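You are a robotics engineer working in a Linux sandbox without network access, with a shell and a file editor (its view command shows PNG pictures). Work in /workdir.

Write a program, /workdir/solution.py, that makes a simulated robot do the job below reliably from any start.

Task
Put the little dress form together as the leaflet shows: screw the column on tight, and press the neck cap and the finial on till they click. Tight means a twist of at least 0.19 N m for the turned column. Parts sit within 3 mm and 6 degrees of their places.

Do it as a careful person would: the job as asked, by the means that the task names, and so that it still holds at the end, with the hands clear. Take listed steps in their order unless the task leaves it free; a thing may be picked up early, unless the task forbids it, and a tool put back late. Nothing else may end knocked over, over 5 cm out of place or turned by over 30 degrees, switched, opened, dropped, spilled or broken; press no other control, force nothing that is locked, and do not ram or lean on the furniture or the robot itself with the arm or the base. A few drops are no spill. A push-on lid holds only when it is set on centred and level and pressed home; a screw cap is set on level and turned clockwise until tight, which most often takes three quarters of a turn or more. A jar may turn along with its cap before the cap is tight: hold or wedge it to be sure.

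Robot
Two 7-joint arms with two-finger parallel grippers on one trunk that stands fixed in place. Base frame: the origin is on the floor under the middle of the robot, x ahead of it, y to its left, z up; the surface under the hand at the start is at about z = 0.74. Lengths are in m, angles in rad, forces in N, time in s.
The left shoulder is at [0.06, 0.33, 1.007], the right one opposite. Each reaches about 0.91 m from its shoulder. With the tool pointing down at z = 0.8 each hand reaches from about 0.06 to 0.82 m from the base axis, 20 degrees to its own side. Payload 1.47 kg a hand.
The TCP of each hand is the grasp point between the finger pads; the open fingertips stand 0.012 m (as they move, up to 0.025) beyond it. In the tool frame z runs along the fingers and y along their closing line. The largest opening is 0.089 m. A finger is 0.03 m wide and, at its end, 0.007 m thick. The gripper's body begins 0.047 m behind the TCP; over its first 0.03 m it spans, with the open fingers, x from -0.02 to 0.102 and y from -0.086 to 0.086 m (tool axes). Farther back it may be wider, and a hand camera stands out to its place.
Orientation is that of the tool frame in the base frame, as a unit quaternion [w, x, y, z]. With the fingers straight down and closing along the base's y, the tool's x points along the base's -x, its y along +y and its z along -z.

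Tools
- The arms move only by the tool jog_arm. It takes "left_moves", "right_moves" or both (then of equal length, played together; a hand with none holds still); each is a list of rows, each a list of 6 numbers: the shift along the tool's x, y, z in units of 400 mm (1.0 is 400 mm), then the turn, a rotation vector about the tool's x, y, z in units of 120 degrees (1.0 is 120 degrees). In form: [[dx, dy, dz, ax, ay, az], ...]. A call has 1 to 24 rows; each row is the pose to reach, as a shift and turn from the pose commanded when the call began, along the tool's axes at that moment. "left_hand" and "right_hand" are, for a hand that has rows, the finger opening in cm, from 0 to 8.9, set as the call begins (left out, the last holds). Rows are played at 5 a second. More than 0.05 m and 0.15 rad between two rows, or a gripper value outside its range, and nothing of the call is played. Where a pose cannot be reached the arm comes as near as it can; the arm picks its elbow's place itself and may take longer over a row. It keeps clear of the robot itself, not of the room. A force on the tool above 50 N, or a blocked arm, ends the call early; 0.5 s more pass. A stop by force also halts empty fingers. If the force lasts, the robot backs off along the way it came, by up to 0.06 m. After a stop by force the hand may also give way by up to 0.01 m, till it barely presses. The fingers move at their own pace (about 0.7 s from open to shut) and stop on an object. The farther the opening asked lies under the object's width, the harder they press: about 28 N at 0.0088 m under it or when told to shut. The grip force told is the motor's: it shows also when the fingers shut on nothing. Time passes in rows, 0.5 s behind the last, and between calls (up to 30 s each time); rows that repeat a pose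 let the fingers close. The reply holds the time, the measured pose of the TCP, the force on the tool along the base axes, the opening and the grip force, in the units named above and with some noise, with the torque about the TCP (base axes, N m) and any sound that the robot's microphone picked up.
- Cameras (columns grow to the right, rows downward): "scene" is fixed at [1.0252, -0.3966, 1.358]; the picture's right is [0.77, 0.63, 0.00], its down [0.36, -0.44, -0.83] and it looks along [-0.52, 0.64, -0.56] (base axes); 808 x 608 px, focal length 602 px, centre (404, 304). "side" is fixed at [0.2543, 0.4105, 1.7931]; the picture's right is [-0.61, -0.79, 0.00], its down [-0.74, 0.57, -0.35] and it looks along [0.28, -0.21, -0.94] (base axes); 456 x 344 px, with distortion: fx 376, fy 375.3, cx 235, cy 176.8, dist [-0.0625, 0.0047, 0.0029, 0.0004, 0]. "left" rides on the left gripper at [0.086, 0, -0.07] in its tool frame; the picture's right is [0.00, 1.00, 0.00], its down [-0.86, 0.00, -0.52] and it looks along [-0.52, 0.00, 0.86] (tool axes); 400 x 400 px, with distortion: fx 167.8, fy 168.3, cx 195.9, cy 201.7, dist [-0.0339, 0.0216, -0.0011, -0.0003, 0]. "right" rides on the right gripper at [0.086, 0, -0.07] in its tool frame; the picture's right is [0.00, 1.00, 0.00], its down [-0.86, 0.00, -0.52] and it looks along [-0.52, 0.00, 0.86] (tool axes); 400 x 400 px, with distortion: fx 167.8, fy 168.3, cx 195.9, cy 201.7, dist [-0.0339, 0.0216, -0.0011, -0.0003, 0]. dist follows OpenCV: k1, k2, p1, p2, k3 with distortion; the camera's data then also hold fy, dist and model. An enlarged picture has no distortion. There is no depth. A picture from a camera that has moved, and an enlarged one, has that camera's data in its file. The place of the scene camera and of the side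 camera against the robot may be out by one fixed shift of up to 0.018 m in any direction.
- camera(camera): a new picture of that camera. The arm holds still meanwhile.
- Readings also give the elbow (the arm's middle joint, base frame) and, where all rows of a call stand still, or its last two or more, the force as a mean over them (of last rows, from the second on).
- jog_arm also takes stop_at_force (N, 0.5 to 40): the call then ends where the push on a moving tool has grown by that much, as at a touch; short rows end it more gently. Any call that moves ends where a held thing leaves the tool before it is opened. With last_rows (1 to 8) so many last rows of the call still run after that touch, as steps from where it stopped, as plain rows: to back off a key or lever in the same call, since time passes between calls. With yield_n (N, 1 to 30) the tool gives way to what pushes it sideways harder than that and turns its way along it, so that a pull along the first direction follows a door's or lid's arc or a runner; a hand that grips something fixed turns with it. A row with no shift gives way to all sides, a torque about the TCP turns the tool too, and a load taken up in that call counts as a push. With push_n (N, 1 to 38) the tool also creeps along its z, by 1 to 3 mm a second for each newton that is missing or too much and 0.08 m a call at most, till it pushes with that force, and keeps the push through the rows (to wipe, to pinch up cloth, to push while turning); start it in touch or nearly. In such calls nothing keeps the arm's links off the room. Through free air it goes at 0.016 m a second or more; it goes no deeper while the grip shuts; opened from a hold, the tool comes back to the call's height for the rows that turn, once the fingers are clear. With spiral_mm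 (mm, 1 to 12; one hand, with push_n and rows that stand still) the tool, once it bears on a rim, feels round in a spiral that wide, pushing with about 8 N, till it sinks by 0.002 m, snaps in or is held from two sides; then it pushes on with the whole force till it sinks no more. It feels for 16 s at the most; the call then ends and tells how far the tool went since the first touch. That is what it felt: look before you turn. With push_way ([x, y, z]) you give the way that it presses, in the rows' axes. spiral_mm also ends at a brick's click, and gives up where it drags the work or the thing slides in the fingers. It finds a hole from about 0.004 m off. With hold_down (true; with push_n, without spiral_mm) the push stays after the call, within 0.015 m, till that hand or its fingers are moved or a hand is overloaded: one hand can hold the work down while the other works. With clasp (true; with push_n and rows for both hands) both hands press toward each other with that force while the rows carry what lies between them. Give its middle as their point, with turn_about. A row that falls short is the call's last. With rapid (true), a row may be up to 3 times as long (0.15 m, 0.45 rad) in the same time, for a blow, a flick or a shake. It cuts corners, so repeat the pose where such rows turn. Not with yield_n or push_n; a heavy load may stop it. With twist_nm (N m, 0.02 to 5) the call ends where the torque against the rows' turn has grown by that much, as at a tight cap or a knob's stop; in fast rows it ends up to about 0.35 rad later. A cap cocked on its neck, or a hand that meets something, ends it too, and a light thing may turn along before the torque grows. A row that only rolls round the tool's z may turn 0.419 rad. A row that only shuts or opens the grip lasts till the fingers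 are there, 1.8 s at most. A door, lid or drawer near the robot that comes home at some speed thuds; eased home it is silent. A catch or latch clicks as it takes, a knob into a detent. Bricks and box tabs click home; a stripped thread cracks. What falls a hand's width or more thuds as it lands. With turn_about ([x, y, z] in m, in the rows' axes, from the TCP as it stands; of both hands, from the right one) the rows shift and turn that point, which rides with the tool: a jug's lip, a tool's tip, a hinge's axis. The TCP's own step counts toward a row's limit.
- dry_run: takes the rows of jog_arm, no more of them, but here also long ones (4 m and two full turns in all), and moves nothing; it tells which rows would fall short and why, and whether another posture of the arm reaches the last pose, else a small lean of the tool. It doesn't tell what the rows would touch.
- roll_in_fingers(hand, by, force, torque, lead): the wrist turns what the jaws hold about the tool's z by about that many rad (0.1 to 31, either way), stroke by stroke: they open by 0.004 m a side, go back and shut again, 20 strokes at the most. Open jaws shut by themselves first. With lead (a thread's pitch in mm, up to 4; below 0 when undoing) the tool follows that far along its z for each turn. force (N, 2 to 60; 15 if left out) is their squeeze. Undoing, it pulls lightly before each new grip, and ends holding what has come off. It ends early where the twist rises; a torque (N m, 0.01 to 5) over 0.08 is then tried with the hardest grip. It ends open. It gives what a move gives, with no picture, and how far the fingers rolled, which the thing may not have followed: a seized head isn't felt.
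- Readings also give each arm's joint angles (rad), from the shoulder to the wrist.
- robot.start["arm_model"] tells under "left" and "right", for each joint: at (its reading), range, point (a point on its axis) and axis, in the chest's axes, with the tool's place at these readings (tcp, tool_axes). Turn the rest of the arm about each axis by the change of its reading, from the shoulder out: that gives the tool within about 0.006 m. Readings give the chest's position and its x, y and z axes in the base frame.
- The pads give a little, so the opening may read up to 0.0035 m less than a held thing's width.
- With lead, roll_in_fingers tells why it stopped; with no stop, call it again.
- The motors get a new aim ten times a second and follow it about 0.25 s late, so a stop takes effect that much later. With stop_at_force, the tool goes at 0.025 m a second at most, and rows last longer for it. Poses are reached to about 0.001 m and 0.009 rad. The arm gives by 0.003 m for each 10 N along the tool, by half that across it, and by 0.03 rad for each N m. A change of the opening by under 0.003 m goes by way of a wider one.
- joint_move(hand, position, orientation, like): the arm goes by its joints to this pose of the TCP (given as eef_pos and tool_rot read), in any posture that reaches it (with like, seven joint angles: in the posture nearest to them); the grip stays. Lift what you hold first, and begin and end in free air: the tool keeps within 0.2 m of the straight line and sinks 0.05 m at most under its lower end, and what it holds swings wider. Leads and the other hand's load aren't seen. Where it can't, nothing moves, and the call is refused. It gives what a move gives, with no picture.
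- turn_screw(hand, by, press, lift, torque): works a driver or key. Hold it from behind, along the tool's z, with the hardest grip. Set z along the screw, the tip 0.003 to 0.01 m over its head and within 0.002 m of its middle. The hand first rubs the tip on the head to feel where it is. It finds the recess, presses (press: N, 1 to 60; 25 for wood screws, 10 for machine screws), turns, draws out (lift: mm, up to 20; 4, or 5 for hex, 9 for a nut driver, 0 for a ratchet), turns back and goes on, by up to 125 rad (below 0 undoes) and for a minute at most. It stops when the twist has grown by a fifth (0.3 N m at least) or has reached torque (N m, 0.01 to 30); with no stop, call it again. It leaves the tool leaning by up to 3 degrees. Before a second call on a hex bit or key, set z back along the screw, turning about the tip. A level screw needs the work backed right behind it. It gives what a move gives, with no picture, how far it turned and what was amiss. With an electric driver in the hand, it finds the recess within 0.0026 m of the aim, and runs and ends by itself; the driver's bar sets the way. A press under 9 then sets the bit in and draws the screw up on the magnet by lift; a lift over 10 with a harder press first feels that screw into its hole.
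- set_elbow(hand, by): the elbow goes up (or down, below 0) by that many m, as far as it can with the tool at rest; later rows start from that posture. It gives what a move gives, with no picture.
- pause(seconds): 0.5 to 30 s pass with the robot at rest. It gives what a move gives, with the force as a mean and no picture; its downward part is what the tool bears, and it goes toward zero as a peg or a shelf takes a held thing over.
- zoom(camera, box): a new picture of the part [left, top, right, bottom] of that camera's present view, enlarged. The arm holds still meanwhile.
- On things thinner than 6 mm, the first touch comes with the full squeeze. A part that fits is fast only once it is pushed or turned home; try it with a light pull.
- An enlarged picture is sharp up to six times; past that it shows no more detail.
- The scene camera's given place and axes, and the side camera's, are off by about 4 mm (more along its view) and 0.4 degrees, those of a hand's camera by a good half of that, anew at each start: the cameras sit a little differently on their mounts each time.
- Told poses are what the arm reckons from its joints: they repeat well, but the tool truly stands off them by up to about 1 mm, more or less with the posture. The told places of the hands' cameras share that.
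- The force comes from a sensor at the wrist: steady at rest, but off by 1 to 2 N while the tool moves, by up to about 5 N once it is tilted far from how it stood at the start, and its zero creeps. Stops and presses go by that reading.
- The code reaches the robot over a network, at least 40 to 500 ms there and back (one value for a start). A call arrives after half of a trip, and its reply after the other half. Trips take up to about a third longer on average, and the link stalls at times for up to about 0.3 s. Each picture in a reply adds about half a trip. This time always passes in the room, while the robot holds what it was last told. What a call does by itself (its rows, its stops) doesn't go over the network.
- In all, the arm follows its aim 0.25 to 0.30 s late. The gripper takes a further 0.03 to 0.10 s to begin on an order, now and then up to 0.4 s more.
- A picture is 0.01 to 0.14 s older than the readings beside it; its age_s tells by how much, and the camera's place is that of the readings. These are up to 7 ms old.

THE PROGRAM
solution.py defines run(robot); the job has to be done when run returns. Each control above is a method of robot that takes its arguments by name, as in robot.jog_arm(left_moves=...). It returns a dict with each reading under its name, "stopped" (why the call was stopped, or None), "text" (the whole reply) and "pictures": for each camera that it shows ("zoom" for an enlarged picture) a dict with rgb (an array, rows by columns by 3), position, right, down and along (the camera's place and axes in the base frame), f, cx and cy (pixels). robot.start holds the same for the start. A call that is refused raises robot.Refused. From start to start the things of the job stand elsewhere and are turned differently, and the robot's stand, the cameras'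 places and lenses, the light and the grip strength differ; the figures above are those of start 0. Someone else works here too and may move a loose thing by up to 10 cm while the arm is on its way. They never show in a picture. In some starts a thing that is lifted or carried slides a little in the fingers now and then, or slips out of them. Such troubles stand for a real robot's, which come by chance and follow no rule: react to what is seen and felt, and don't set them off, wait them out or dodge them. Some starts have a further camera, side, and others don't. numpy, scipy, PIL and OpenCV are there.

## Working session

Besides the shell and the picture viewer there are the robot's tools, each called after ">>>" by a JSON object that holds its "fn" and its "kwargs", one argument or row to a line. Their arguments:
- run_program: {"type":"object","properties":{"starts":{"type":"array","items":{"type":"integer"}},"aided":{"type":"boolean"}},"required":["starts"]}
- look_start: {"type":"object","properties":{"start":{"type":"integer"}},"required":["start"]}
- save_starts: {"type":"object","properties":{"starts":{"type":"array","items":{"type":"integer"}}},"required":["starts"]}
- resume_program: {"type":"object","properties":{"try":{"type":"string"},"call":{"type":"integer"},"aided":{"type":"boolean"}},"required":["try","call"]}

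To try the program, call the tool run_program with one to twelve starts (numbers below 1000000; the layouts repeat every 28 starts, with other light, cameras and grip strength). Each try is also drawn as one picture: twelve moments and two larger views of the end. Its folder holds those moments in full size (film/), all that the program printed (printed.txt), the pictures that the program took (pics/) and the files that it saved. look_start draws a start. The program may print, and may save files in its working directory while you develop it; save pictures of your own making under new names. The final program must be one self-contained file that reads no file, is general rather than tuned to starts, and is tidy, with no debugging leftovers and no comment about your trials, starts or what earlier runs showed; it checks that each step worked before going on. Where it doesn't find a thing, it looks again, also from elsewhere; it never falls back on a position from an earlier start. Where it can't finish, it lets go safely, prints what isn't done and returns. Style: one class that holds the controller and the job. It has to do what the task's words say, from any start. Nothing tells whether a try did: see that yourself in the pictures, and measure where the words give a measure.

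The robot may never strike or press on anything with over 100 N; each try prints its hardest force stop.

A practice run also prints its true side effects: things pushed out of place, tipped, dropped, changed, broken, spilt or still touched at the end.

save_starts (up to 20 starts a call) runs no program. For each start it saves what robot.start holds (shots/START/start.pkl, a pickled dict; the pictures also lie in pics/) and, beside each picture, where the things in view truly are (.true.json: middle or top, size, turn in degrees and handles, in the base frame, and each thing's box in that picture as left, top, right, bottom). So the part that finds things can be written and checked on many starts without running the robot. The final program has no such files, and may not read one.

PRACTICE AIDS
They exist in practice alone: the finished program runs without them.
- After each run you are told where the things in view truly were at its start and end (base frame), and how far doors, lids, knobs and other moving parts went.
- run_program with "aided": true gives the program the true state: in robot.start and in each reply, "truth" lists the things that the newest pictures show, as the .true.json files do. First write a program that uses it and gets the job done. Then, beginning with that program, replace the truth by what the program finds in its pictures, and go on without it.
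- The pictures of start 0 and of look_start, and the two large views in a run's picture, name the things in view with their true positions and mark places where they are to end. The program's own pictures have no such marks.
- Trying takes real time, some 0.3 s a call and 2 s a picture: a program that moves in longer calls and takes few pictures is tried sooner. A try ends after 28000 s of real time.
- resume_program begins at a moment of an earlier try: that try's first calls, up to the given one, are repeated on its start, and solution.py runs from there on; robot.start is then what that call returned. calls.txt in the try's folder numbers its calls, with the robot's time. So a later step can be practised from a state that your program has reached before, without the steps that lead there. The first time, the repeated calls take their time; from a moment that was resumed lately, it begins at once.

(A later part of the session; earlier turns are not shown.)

View /workdir/tmp/a.png

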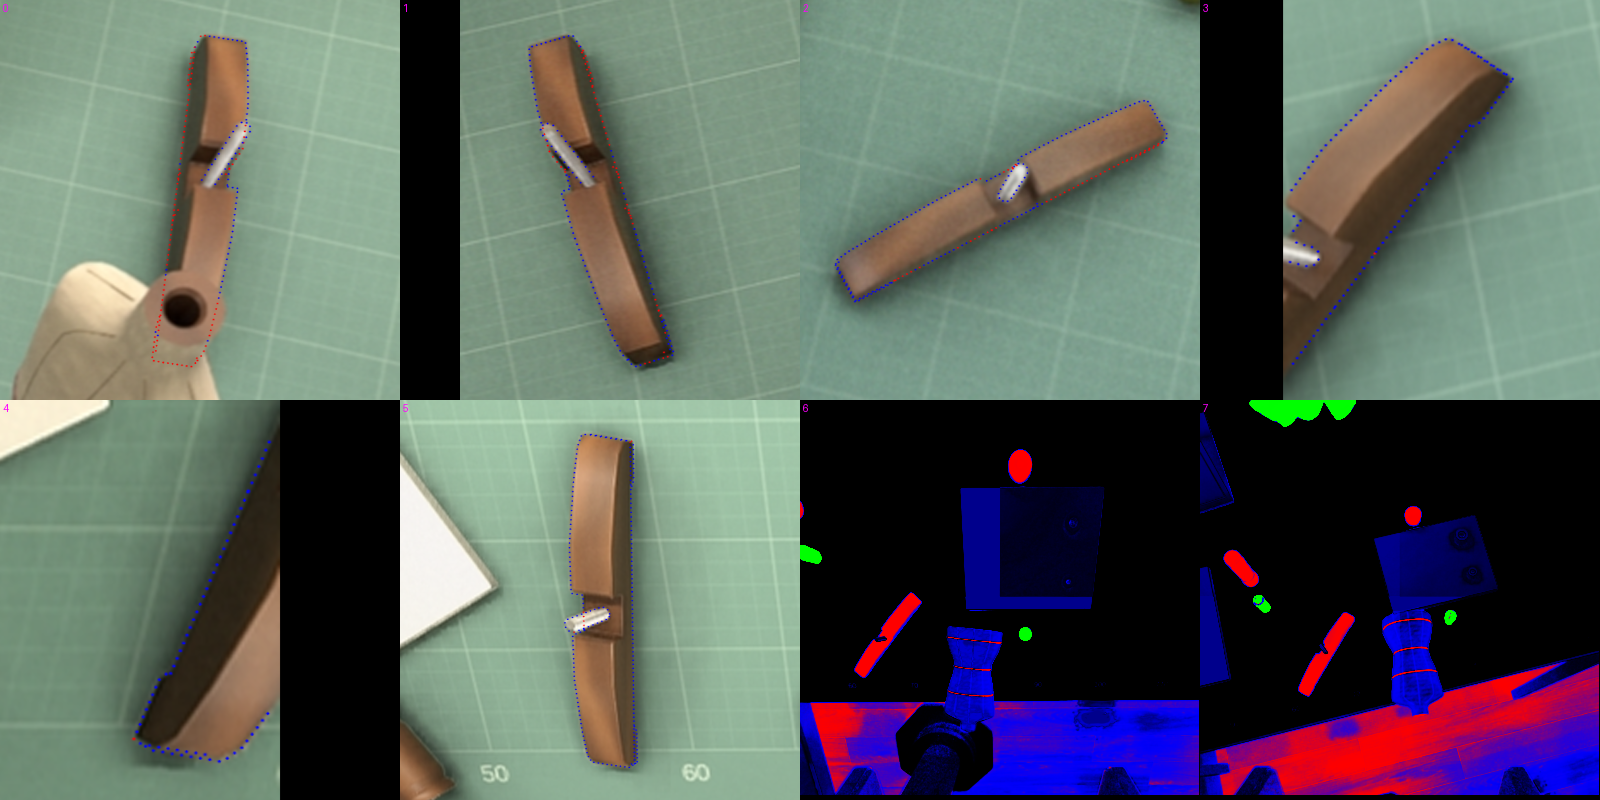

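```bash
cd /workdir && wc -l src/*.py *.py && cat src/a_shapes.py
```

```text
  281 src/a_shapes.py
  298 src/b_vision.py
  119 src/e_seeing.py
   33 col.py
   11 data.py
   60 dv.py
   81 exp1.py
   97 lib.py
   16 mont.py
   22 off.py
   11 pk.py
   23 rect.py
   25 solution.py
   11 t1.py
   17 t10.py
   19 t11.py
   13 t12.py
   28 t2.py
   33 t3.py
   45 t4.py
   27 t5.py
    6 t6.py
   46 t7.py
   10 t8.py
   26 t9.py
    8 tab.py
   50 tune.py
 1416 total
"""Put the table dress form together as its leaflet shows.

Every thing is modelled as a union of convex pieces. The hand cameras find the
parts by fitting those models to outlines in their pictures, and the same models
keep the hands clear of what stands about. Each part is picked up, measured in
the fingers, brought over its place and lowered by feel.
"""
from functools import lru_cache
from itertools import product
from types import SimpleNamespace as Record

import cv2
import numpy as np
from scipy.spatial import ConvexHull
from scipy.spatial.transform import Rotation

MM = 0.001
DEG = np.pi / 180
TABLE = 0.74
BOARD = 8 * MM
X, Y, Z = np.eye(3)


# ---------------------------------------------------------------- poses

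def frame(place=(0, 0, 0), axes=np.eye(3)):
    pose = np.eye(4)
    pose[:3, :3], pose[:3, 3] = axes, place
    return pose


def turn(vector):
    return Rotation.from_rotvec(vector).as_matrix()


def turn_of(axes):
    return Rotation.from_matrix(axes[:3, :3]).as_rotvec()


def apply(pose, points):
    return np.asarray(points) @ pose[:3, :3].T + pose[:3, 3]


def inverse(pose):
    return frame(-pose[:3, 3] @ pose[:3, :3], pose[:3, :3].T)


def shifted(pose, by):
    return frame(by) @ pose


def turned(pose, vector, pivot):
    rotation = turn(vector)
    return frame(pivot - rotation @ pivot, rotation) @ pose


def length(vectors):
    return np.linalg.norm(vectors, axis=-1)


def unit(vectors):
    return vectors / np.maximum(length(vectors), 1e-12)[..., None]


def wrap(angle):
    return (angle + np.pi) % (2 * np.pi) - np.pi


def heading(vector):
    return np.arctan2(vector[1], vector[0])


def swing(start, goal):
    """The shortest rotation vector that takes one direction to another."""
    axis = np.cross(start, goal)
    return unit(axis) * np.arctan2(length(axis), start @ goal)


# ---------------------------------------------------------------- shapes (tables in mm)

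def piece(stuff, points):
    points = np.reshape(points, (-1, 3)) * MM
    hull = ConvexHull(points)
    return Record(stuff=stuff, points=points[hull.vertices], planes=np.unique(hull.equations.round(7), axis=0))


def block(stuff, xs, ys, zs):
    return piece(stuff, list(product(xs, ys, zs)))


def ring(radius, z, depth=None, ahead=0, at=(0, 0)):
    """A section: a circle or, with a depth of its own, a full oval."""
    angle = np.arange(40) * np.pi / 20
    points = np.c_[np.cos(angle), np.sin(angle)]
    power = 2.4 if depth and radius > 1.2 * depth else 2
    points /= (abs(points) ** power).sum(1, keepdims=True) ** (1 / power)
    return np.c_[points * (radius, depth or radius) + at + (0, ahead), np.full(40, z)]


def lathe(stuff, *profile, at=(0, 0)):
    return piece(stuff, [ring(*section, at=at) for section in profile])


def rim(*section, sunk=0.4, kind='rim', at=(0, 0)):
    """A line round the axis that shows in pictures; it may lie a little sunk under the surface."""
    points = ring(*section, at=at) * MM
    return Record(points=points, along=unit(np.roll(points, -1, 0) - np.roll(points, 1, 0)), sunk=sunk * MM, kind=kind)


def hole(bore, mouth, face, inward):
    depth = mouth - bore
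    return [rim(mouth, face), rim(bore, face + inward * depth, sunk=1.5 * depth)]


def slab(*outline):
    """A piece of a foot: its side outline, 18 mm wide, with eased edges."""
    outline = np.array(outline, float)
    eased = outline + 0.5 * np.sign(outline.mean(0) - outline) * [0, 1]
    return piece('wood', [(x, side * y, z) for points, y in ((outline, 8.5), (eased, 9))
                          for x, z in points for side in (-1, 1)])


def foot(bridge):
    arm = [(9.4, 3), (9.4, 23), (30, 23), (56, 17.7), (70, 13.3), (75, 8.3), (75, 3)]
    toe = [(55, 4), (59, 0), (75, 0), (75, 4)]
    return [slab(*np.multiply(outline, (side, 1))) for side in (-1, 1) for outline in (arm, toe)] + \
           [slab(*product((-11, 11), bridge))]


def thing(name, pieces, rims=(), **facts):
    points = np.vstack([p.points for p in pieces])
    low, high = points.min(0), points.max(0)
    centre = (low + high) / 2
    return Record(name=name, pieces=pieces, rims=rims, points=points, low=low, high=high, centre=centre,
                  radius=length(points - centre).max(), stuff=pieces[0].stuff, pose=None,
                  planes=np.vstack([p.planes for p in pieces]),
                  firsts=np.cumsum([0] + [len(p.planes) for p in pieces[:-1]]), **facts)


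def posed(item, pose):
    return Record(**{**vars(item), 'pose': pose})


def outside(item, points):
    """How far points, given in a thing's own frame, lie outside it."""
    return np.maximum.reduceat(points @ item.planes[:, :3].T + item.planes[:, 3], item.firsts, axis=1).min(1)


def skinned(item, pieces=None):
    """Give a thing a cloud of points on its surface."""
    spacing, cloud = max(3.5 * MM, item.radius / 22), []
    for solid in pieces or item.pieces:
        spans = [np.linspace(a, b, int((b - a) / spacing) + 2) for a, b in zip(solid.points.min(0), solid.points.max(0))]
        grid = np.stack(np.meshgrid(*spans), -1).reshape(-1, 3)
        depths = grid @ solid.planes[:, :3].T + solid.planes[:, 3]
        near = abs(depths.max(1)) < 0.6 * spacing
        normals = solid.planes[depths[near].argmax(1), :3]
        points = grid[near] - normals * depths[near].max(1, keepdims=True)
        cloud.append(points[outside(item, points + normals * MM) > 0])
    cloud = np.vstack(cloud)
    item.cloud = cloud[np.unique((cloud / spacing * 1.3).round(), axis=0, return_index=True)[1]]
    return item


# Sections of the torso: half width, height, half depth, and how far each is set ahead.
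TORSO = [(38.2, 0, 27, -1.3), (38.6, 14, 27.6, -1.7), (37, 22, 26.5, -1.4), (34.1, 31, 24.2, -0.8),
         (28.1, 43, 20.5, 0.4), (26.5, 53, 19.3, 0.4), (27.2, 61, 19, 0), (29.7, 71, 20.8, 0.6),
         (32.4, 81, 23.5, 1.9), (33.9, 90, 26.3, 3.7), (35.1, 99, 25.3, 1.9), (37.5, 111, 21.8, -0.3),
         (38.7, 123, 17.1, -0.8), (37.5, 126, 15.5, -0.7), (30.1, 130, 13.9, -0.9), (12.4, 137, 11.8, -0.4),
         (11.6, 141), (11.45, 149.6)]


def grip(width, low, high, out=0, across=None, final=True):
    """Where the pads may take a part: a line along its axis, or set out from it, and the way they close."""
    return Record(width=width * MM, line=np.linspace((out, 0, low), (out, 0, high), 7) * MM, across=across, final=final)


def part(name, pieces, rims, grips, rests, seat, mouth, guide, ways=None, either_end=False):
    """Rests are the angles about its x at which it can lie. Its bottom meets the stand at the height
    mouth and ends at seat; guide is the earlier part that it goes onto or into. Ways are the turns
    against the studded foot in which it may end, where that matters."""
    return skinned(thing(name, pieces, rims, grips=grips, rests=np.array(rests) * DEG, seat=seat * MM, mouth=mouth * MM,
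                         guide=guide, ways=ways and np.array(ways) * DEG, either_end=either_end))


def make_parts():
    """The parts in the leaflet's order, each in a frame with its origin under its axis."""
    foot_grips = [grip(18, 8, 22, out, Y) for out in (-28, 28)] + [grip(18, 7, 19, out, Y) for out in (-45, 45)]
    column = [lathe('wood', (12.9, 0), (13.5, 0.6), (13.5, 7.5), (11.5, 10)), lathe('wood', (11.5, 9.5), (11.5, 12)),
              lathe('wood', (11.5, 11.5), (13.2, 16), (13.2, 42), (11.5, 46)),
              lathe('wood', (11.5, 46), (12.95, 48), (12.95, 51.4), (12.4, 52))]
    torso = [lathe('linen', a, b) for a, b in zip(TORSO, TORSO[1:])] + [lathe('wood', (11.45, 149.6), (11.45, 150))]
    cap = [lathe('wood', (13.3, 9.9), (13.9, 10.5), (13.9, 18.7), (11.5, 21)), lathe('wood', (4, 0), (4.9, 1), (4.9, 10.5))]
    finial = [lathe('brass', (4.9, 12), (8.7, 15.9), (8.7, 24.8), (2.9, 30.1), (1, 30.5)),
              lathe('brass', (6.9, 8), (6.9, 10), (4.8, 12.1)), lathe('brass', (2.3, 0), (2.9, 0.7), (2.9, 8.5))]
    return [
        part('studded foot', foot((3, 12.7)) + [lathe('steel', (2.9, 12.7), (2.9, 40.7), (2.1, 41.5))], [],
             foot_grips, (0, 90), seat=0, mouth=0, guide=None, ways=(0, 180)),
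        part('cross foot', foot((13, 23)), [rim(3.7, 23), rim(3.7, 13)],
             foot_grips, (0, 90, 180), seat=0, mouth=28.5, guide=0, ways=(90, -90)),
        part('brass rosette', [lathe('brass', (15.4, 0), (15.9, 0.5), (15.9, 8.5), (15.4, 9))],
             [rim(15.85, 8.8), rim(15.85, 0.2)] + hole(3.55, 4.75, 9, -1) + hole(3.55, 4.75, 0, 1),
             [grip(32, 0.5, 8.5)], (0, 25, 90), seat=23, mouth=41.5, guide=0, either_end=True),
        part('turned column', column, [rim(12.9, 51.8), rim(13.2, 0.2), rim(3.3, 0)] + hole(5.2, 6.5, 52, -1),
             [grip(26.5, 22, 42)], (0, 90, 180), seat=32, mouth=41.5, guide=0),
        part('steel pole', [lathe('steel', (4.1, 0), (4.95, 0.85), (4.95, 91.15), (4.1, 92))], [rim(4.1, 92), rim(4.1, 0)],
             [grip(10, 62, 90), grip(10, 42, 70)], (0, 90), seat=60, mouth=84, guide=3, either_end=True),
        part('brass sleeve', [lathe('brass', (8.4, 0), (8.9, 0.5), (8.9, 21.5), (8.4, 22))],
             [rim(8.85, 21.8), rim(8.85, 0.2)] + hole(5.4, 6.5, 22, -1) + hole(5.4, 6.5, 0, 1),
             [grip(18, 4, 21.5)], (0, 90), seat=84, mouth=152, guide=4, either_end=True),
        part('linen torso', torso, hole(5.25, 6.2, 150, -1) + [rim(*TORSO[k], sunk=1.5, kind='band') for k in (1, 5, 9)],
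             [grip(23.2, 141, 150), grip(60, 45, 65, 0, X, final=False), grip(43, 45, 65, 0, Y, final=False)],
             (0, 89, -91), seat=106, mouth=152, guide=4, ways=(0, 180)),
        part('neck cap', cap, hole(3.2, 4.15, 21, -1), [grip(28, 10.5, 18.7)], (0, 46, 90, 180), seat=246, mouth=256, guide=6),
        part('brass finial', finial, [rim(2.9, 30.1)], [grip(17.8, 16, 25)], (0, 90, 105), seat=259, mouth=267, guide=7),
    ]


HOLDER = (-66, 62)


def make_board(name, wide, deep, tubes):
    """A board with tubes on it: place, radius, bore and height of each."""
    posts = [lathe('white', (radius, 8), (radius, top), at=at) for at, radius, _, top in tubes]
    board = thing(name, [block('white', (-wide, wide), (-deep, deep), (0, 8))] + posts,
                  [rim(bore, top, at=at) for at, _, bore, top in tubes if bore])
    return skinned(board, posts)


def make_boards():
    return [make_board('stand parts board', 100, 100, [(HOLDER, 11, 5.5, 30), ((-4, 56), 2.5, 0, 22)]),
            make_board('torso board', 90, 70, [((52, 30), 11, 5.4, 20), ((52, -36), 8, 3.4, 20)])]


def make_leaflet():
    side = [(-96, 0), (-96, 5), (55, 265), (60, 263), (96, 0)]
    return skinned(thing('leaflet', [piece('white', [(x, y, z) for x in (-210, 210) for y, z in side])]))


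# Pad, plate and rib of a finger: half width, corner radius, inner and outer face, set back from the tip.
FINGER = [(14.8, 3.1, 0, 2.2, 1.1), (16, 3.6, 2, 6.9, 0), (8.1, 8, 6.7, 13.9, 7)]


def finger_reach(width):
    """How far the fingertips stand beyond the TCP at this opening."""
    return 0.055 * np.cos(np.arcsin((width / 2 - 0.00894) / 0.055)) - 0.03004


@lru_cache(None)
def make_fingers(width):
    gap, tip = width / 2 / MM + 0.05, finger_reach(width) / MM
    angle = np.linspace(0, np.pi / 2, 5)
    pieces = []
    for side, (half, corner, inner, outer, back) in product((-1, 1), FINGER):
        end = np.c_[half - corner + corner * np.cos(angle), tip - back - corner + corner * np.sin(angle)]
        pieces.append(piece('black', [(hand * x, side * (gap + y), z) for x, z in [*end, (half, tip - 42)]
                                      for hand in (-1, 1) for y in (inner, outer)]))
    return thing('fingers', pieces)


@lru_cache(None)
def make_hand(width):
    """The gripper with its camera and wrist, in the tool frame, drawn a little large."""
    gap, tip = width / 2 / MM, finger_reach(width) / MM
    ends = [(16, tip - 3), (13.5, tip), (16, tip - 42)]
    links = [(0, tip - 38), (17, tip - 28), (51, tip - 60), (51, tip - 80), (0, tip - 80)]
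    pieces, edges = [], []
    for side in (-1, 1):
        pieces += [piece('black', [(s * x, side * (gap + y), z) for x, z in ends for s in (-1, 1) for y in (0, 7)]),
                   block('black', (-8, 8), (side * gap, side * (gap + 14)), (tip - 42, tip - 7)),
                   piece('black', [(x, side * (gap + y), z) for y, z in links for x in (-15, 15)])]
        edges += [(x, side * (gap + y), tip) for x in np.linspace(-9, 9, 5) for y in (0, 7)]
    lens = [(71, -76), (92, -63), (108, -86), (87, -100)]
    pieces += [piece('white', [*product((-22, 28), (-52, 52), [-47]), *product((-38, 38), (-52, 52), (-100, -150))]),
               block('black', (-58, -30), (-22, 22), (-119, -78)),
               piece('black', [(x, y, z) for x, z in lens for y in (-14, 14)]),
               piece('black', [(x, y, z) for x, z in [(75, -78), (90, -98), (35, -130), (30, -105)] for y in (-14, 14)]),
               piece('white', [ring(50, z)[::5] for z in (-150, -290)])]
    hand = thing('hand', pieces)
    hand.cloud = np.vstack([hand.points, np.array(edges) * MM])
    return hand
```

```bash
cd /workdir && cat src/b_vision.py
```

```text
# ---------------------------------------------------------------- pictures

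# Where each material lies in log (red / green, blue / green), reckoned from the mat's own tint.
TINTS = {
    'mat': [((0, 0), (0.03, 0))],
    'white': [((0.16, 0.13), (0.25, 0.05))],
    'linen': [((0.24, -0.04), (0.33, -0.1))],
    'wood': [((0.39, -0.03), (0.7, -0.4)), ((0.34, -0.16), (0.52, -0.24))],
    'brass': [((0.06, -0.28), (0.25, -1.3)), ((0.17, -0.26), (0.35, -1.3)), ((0.27, -0.28), (0.55, -1.1))],
}


def tint_of(rgb):
    level = np.log(cv2.GaussianBlur(rgb, (0, 0), 0.8) + 8)
    return level[..., (0, 2)] - level[..., 1:2]


def mat_tint(rgb):
    """The commonest greenish tint of a picture."""
    tint = tint_of(rgb.astype(np.float32)).reshape(-1, 2)
    tint = tint[tint[:, 0] < min(-0.05, np.percentile(tint[:, 0], 10) + 0.08)]
    return np.median(tint, axis=0)


def stitch(tiles):
    """One picture from enlargements that were taken from the same place."""
    f = tiles[0]['f']
    corners = [(np.array([[0, 0], t['rgb'].shape[1::-1]]) - (t['cx'], t['cy'])) * f / t['f'] for t in tiles]
    low, high = np.min(corners, axis=(0, 1)) + 2, np.max(corners, axis=(0, 1)) - 2
    size = tuple((high - low).astype(int))
    rgb = np.zeros((size[1], size[0], 3), np.uint8)
    for tile, (corner, _) in zip(tiles, corners):
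        cv2.warpAffine(tile['rgb'], np.c_[np.eye(2) * f / tile['f'], corner - low], size, rgb,
                       borderMode=cv2.BORDER_TRANSPARENT)
    return dict(tiles[0], rgb=rgb, cx=-low[0], cy=-low[1])


def make_view(picture, mat):
    rgb = picture['rgb'].astype(np.float32)
    tint = tint_of(rgb) - mat
    gaps = {}
    for stuff, stretches in TINTS.items():
        gaps[stuff] = np.inf
        for start, end in np.float32(stretches):
            share = np.clip((tint - start) @ (end - start) / length(end - start) ** 2, 0, 1)
            gaps[stuff] = np.minimum(gaps[stuff], ((tint - start - share[..., None] * (end - start)) ** 2).sum(-1))
    nearest = np.min(list(gaps.values()), axis=0)
    odds = {stuff: np.exp((nearest - gap) / 0.003) for stuff, gap in gaps.items()}
    total = sum(odds.values())
    like = {stuff: odd / total for stuff, odd in odds.items()}
    smooth = cv2.GaussianBlur(rgb, (0, 0), 0.8)
    grey = smooth.mean(-1)
    light = np.percentile(grey[::4, ::4], 85)
    glare = np.clip((smooth.min(-1) - 195) / 35, 0, 1)
    like['black'] = like['white'] * np.clip(4 - 7 * grey / light, 0, 1)
    like['white'] = np.maximum(like['white'] - like['black'], glare * (1 - like['mat']))
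    for stuff, least in (('linen', 0.55), ('brass', 0)):
        like[stuff] = np.maximum(like[stuff], glare * np.clip(3 * cv2.blur(like[stuff], (21, 21)), least, 0.8))
    tones = np.dstack([grey, 2 * (smooth[..., 0] - smooth[..., 1]), smooth[..., 0] + smooth[..., 1] - 2 * smooth[..., 2]])
    return Record(rgb=picture['rgb'], eye=np.array(picture['position']), f=picture['f'],
                  axes=np.c_[picture['right'], picture['down'], picture['along']],
                  middle=np.array([picture['cx'], picture['cy']]), size=np.array(grey.shape[::-1]),
                  like=like, tones=tones / light, hand=[])


def project(view, points):
    local = (points - view.eye) @ view.axes
    return local[..., :2] / np.maximum(local[..., 2:], 1e-3) * view.f + view.middle


def in_picture(view, pixels, margin=2):
    return ((pixels > margin) & (pixels < view.size - 1 - margin)).all(-1)


def on_level(view, pixels, height):
    """Where the rays of these pixels meet a level plane."""
    pixels = np.asarray(pixels, float)
    rays = np.concatenate([(pixels - view.middle) / view.f, np.ones_like(pixels[..., :1])], -1) @ view.axes.T
    return view.eye + rays * (height - view.eye[2]) / np.minimum(rays[..., 2:], -1e-3)


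def sample(image, pixels):
    return cv2.remap(image, pixels.astype(np.float32), None, cv2.INTER_LINEAR, borderMode=cv2.BORDER_REPLICATE)


def silhouette(polygons, corner, size, scale=1.0):
    mask = np.zeros(tuple(size[::-1]), np.uint8)
    for polygon in polygons:
        fixed = np.clip(np.round((polygon - corner) * scale * 16), -1e6, 1e6).astype(np.int32)
        cv2.fillConvexPoly(mask, cv2.convexHull(fixed), 1, shift=4)
    return mask


def covered(view, things):
    polygons = [project(view, apply(t.pose, p.points)) for t in things for p in t.pieces]
    return silhouette(polygons, 0, view.size)


def hidden(eye, points, things):
    """Which of the points one of the things hides from the eye."""
    blocked = np.zeros(len(points), bool)
    for item in things:
        back = inverse(item.pose)
        start, rays = apply(back, eye), (points - eye) @ item.pose[:3, :3]
        near = np.flatnonzero(length(np.cross(unit(rays), item.centre - start)) < item.radius)
        for solid in item.pieces if len(near) else ():
            rate = rays[near] @ solid.planes[:, :3].T + 1e-12
            meet = -(solid.planes[:, :3] @ start + solid.planes[:, 3]) / rate
            enter = np.where(rate < 0, meet, 0).max(1)
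            blocked[near] |= enter < np.where(rate > 0, meet, 1).min(1)
    return blocked


def edges_of(item, view, others):
    """Points on the outline and rims of a thing that a view should show."""
    corners = [apply(item.pose, p.points) for p in item.pieces]
    pixels = [project(view, c) for c in corners]
    spacing = max(0.6 * MM, item.radius / 40)
    stuffs = [p.stuff for p in item.pieces]
    low = np.maximum(np.vstack(pixels).min(0) - 4, 0)
    size = (np.minimum(np.vstack(pixels).max(0) + 4, view.size) - low).astype(int)
    if size.min() < 4:
        return None
    masks = {stuff: silhouette([p for p, s in zip(pixels, stuffs) if s == stuff], low, size) for stuff in set(stuffs)}
    found = []
    for points, flat, stuff in zip(corners, pixels, stuffs):
        loop = points[cv2.convexHull(flat.astype(np.float32), returnPoints=False)[:, 0]]
        sides = np.roll(loop, -1, 0) - loop
        spans = length(np.cross(sides, unit(loop - view.eye)))
        ends = np.cumsum(spans)
        at = np.arange(spacing / 2, ends[-1], spacing)
        side = np.searchsorted(ends, at)
        spots = loop[side] + sides[side] * (1 - (ends[side] - at) / spans[side])[:, None]
        out = unit(np.cross(sides[side], spots - view.eye))
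        beside = spots + out * (1.8 * length(spots - view.eye) / view.f)[:, None]
        free = sample(masks[stuff], (project(view, beside) - low)[None])[0] == 0
        found.append((spots[free], out[free], stuff, 2 * MM))
    for edge in item.rims:
        every = max(1, round(spacing / length(edge.points[1] - edge.points[0])))
        spots = apply(item.pose, edge.points[::every])
        found.append((spots, unit(np.cross(edge.along[::every] @ item.pose[:3, :3].T, spots - view.eye)), edge.kind, edge.sunk))
    spots, out = (np.vstack([f[k] for f in found]) for k in (0, 1))
    stuff, sunk = (np.concatenate([np.full(len(f[0]), f[k]) for f in found]) for k in (2, 3))
    keep = np.flatnonzero(in_picture(view, project(view, spots)))
    probes = spots - unit(spots - view.eye) * sunk[:, None] + out * (0.3 * MM * np.isin(stuff, stuffs))[:, None]
    own = keep[stuff[keep] != item.stuff]
    keep = np.setdiff1d(keep, own[hidden(view.eye, probes[own], [item])])
    whole = len(keep)
    keep = keep[~hidden(view.eye, probes[keep] + out[keep] * 0.5 * MM, [*others, *view.hand])]
    if len(keep) < 8:
        return None
    return Record(spots=spots[keep], out=out[keep], stuff=stuff[keep], spacing=spacing, share=len(keep) / whole)


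def find_edges(view, edges, reach):
    """Across each expected edge: where the picture has edges, and how well they suit."""
    pixel = np.median(length(edges.spots - view.eye)) / view.f
    count = int(reach / pixel) + 5
    offsets = np.arange(-count, count + 1) * pixel
    centre = project(view, edges.spots)
    across = project(view, edges.spots + edges.out * pixel) - centre
    lines = centre[:, None] + across[:, None] * np.arange(-count, count + 1)[:, None]
    aside = unit(across[:, None, ::-1] * [1, -1]) * 1.5
    profile = sum(sample(view.tones, lines + k * aside) for k in (-1, 0, 1)) / 3
    slope = length(np.gradient(profile, axis=1))
    bands = edges.stuff == 'band'
    red = profile[bands, :, 1] - 0.7 * profile[bands, :, 2]
    half = int(0.7 * MM / pixel) + 2
    slope[bands] = 0.5 * np.maximum(red - (np.roll(red, half, 1) + np.roll(red, -half, 1)) / 2, 0)
    before, after = np.roll(slope, 1, 1), np.roll(slope, -1, 1)
    place = offsets + pixel * np.clip((after - before) / (4 * slope - 2 * before - 2 * after + 1e-9), -0.5, 0.5)
    worth = (slope > before) & (slope >= after) & in_picture(view, lines)
    worth = worth * slope ** 2 / (slope ** 2 + 0.03 ** 2)
    worth[:, :4] = worth[:, -4:] = 0
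    for stuff in set(edges.stuff):
        rows = edges.stuff == stuff
        if stuff in view.like:
            like = cv2.blur(sample(view.like[stuff], lines[rows]), (3, 1))
            inside, beyond = np.roll(like, 3, 1), np.roll(like, -3, 1)
            worth[rows] *= 0.1 + inside * (0.9 - 0.6 * beyond)
    return place, worth, pixel


def leeway(shift, twist, axes=np.eye(3)):
    """How firmly a pose is known, from its spreads along and about the given axes."""
    both = np.kron(np.eye(2), axes[:3, :3])
    spreads = np.r_[np.broadcast_to(shift, 3) * MM, np.broadcast_to(twist, 3) * DEG]
    return both @ np.diag(spreads ** -2.0) @ both.T


def fit(item, pose, views, firmness, others=(), reach=4 * MM, slack=0.25 * MM, pivot=None):
    """Move a model from a first guess till its edges lie on those in the views."""
    pivot = item.centre if pivot is None else pivot
    moved = np.zeros(6)
    for span in (reach, max(reach / 2.5, 2 * slack), 2 * slack):
        centre, rows = apply(pose, pivot), []
        for view in views:
            edges = edges_of(posed(item, pose), view, others)
            if edges:
                place, worth, pixel = find_edges(view, edges, 1.5 * span)
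                lever = np.c_[edges.out, np.cross(edges.spots - centre, edges.out)]
                rows.append((lever, place, worth, np.hypot(slack, 0.6 * pixel), edges))
        if not rows:
            return Record(pose=pose, score=0.0, merit=0.0, seen=0.0)
        step = np.zeros(6)
        for width in span * np.array([0.7, 0.6, 0.5, 0.4, 0.3]):
            matrix, pull, support = firmness.copy(), -firmness @ moved, []
            for lever, place, worth, noise, edges in rows:
                weights = worth * np.exp(-0.5 * ((place - (lever @ step)[:, None]) / max(width, 1.5 * noise)) ** 2)
                best = np.arange(len(place)), weights.argmax(1)
                support.append(weights[best])
                weighed = lever.T * weights[best] * min(1, edges.spacing / (8 * MM)) / noise ** 2
                matrix, pull = matrix + weighed @ lever, pull + weighed @ place[best]
            step = np.linalg.solve(matrix, pull)
        pose, moved = shifted(turned(pose, step[3:], centre), step[:3]), moved + step
        support, outline = np.concatenate(support), np.concatenate([row[4].stuff == item.stuff for row in rows])
        result = Record(pose=pose, score=support.mean(), merit=support.sum() / (0.4 + 0.6 * outline).sum(),
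                        seen=max(row[4].share for row in rows))
    return result


def match(item, poses, view, others, radius):
    """Slide each pose, on its level, to where its silhouette best covers the thing's material."""
    centre = apply(poses[0], item.centre)
    pixel = length(centre - view.eye) / view.f
    scale = min(1.0, pixel / max(0.7 * MM, item.radius / 40))
    half = (1.25 * (radius + item.radius) + 6 * MM) / pixel
    corner, size = project(view, centre) - half, np.full(2, int(2 * half * scale))
    window = np.c_[np.eye(2), -corner] * scale
    clear = cv2.warpAffine(1 - covered(view, [*others, *view.hand]), window, tuple(size)).astype(np.float32)
    like = cv2.warpAffine(view.like[item.stuff], window, tuple(size)) * clear
    reach, found = max(1, int(radius / pixel * scale)), []
    for pose in poses:
        mask = silhouette([project(view, apply(pose, p.points)) for p in item.pieces], corner, size, scale)
        mask = mask[reach:-reach, reach:-reach].astype(np.float32)
        border = cv2.dilate(mask, np.ones((9, 9))) - mask
        x, y = cv2.minMaxLoc(cv2.matchTemplate(like - 0.4 * clear, mask - 0.2 * border, cv2.TM_CCORR))[3]
        under = np.s_[y:y + len(mask), x:x + len(mask)]
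        whole = (mask * (0.2 + 0.8 * clear[under]) + border * like[under]).sum() + 1
        middle = apply(pose, item.centre)
        there = on_level(view, project(view, middle) + (np.array([x, y]) - reach) / scale, middle[2])
        found.append(Record(pose=shifted(pose, there - middle), overlap=(mask * like[under]).sum() / whole))
    return sorted(found, key=lambda f: -f.overlap)


def blobs(view, stuff, others, table):
    """Patches of one material on the table that the known things do not explain: middle and area of each."""
    known = cv2.dilate(covered(view, [*others, *view.hand]), np.ones((7, 7)))
    spots = on_level(view, np.dstack(np.meshgrid(*map(np.arange, view.size))), TABLE)[..., :2]
    within = ((spots > table[0]) & (spots < table[1])).all(-1)
    mask = np.uint8((cv2.blur(view.like[stuff], (3, 3)) > 0.45) & (known == 0) & within)
    _, _, facts, middles = cv2.connectedComponentsWithStats(cv2.morphologyEx(mask, cv2.MORPH_CLOSE, np.ones((5, 5))))
    return [(middle, fact[cv2.CC_STAT_AREA]) for middle, fact in zip(middles[1:], facts[1:])]


# The table's top as a grid of cells, for a map of where the mat shows.
CELL = 4 * MM
CELLS = np.dstack([*np.mgrid[0.2:1.2:CELL, -0.9:0.9:CELL], np.full((250, 450), TABLE)])


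def mat_map(views):
    shown = np.zeros(CELLS.shape[:2], np.float32)
    for view in views:
        pixels = project(view, CELLS)
        usable = in_picture(view, pixels) & (pixels[..., 1] < view.middle[1] + 0.3 * view.f)
        shown = np.maximum(shown, sample(view.like['mat'], pixels) * usable)
    return shown


def find_patch(mat, low, high, yaws, open_behind=False):
    """The pose at which a rectangle best covers a gap in the mat's map, with mat round it."""
    count = int((length(np.maximum(abs(low), abs(high))) + 0.02) / CELL)
    grid = np.dstack(np.mgrid[-count:count + 1, -count:count + 1]) * CELL
    best = Record(score=-1)
    for yaw in yaws:
        local = grid @ turn(Z * yaw)[:2, :2]
        out = np.maximum(low - local, local - high).max(-1)
        inner, border = out < 0, (out > 0) & (out < 0.016) & ~(open_behind & (local[..., 1] > high[1]))
        _, score, _, at = cv2.minMaxLoc(cv2.matchTemplate(mat, np.float32(border / border.sum() - inner / inner.sum()),
                                                          cv2.TM_CCORR))
        if score > best.score:
            best = Record(score=score, pose=frame(CELLS[at[1] + count, at[0] + count], turn(Z * yaw)))
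    return best


def apart(item, first, second):
    """The angle between two attitudes of a part, leaving aside turns that do not show."""
    if item.ways is None:
        along = first[:3, 2] @ second[:3, 2]
        return np.arccos(np.clip(abs(along) if item.either_end else along, -1, 1))
    twins = (np.eye(3), np.diag([-1, -1, 1]))[:1 if item.stuff == 'linen' else 2]
    return min(length(turn_of(first[:3, :3] @ twin @ second[:3, :3].T)) for twin in twins)


def lean_of(pose):
    return np.arccos(np.clip(pose[2, 2], -1, 1))
```

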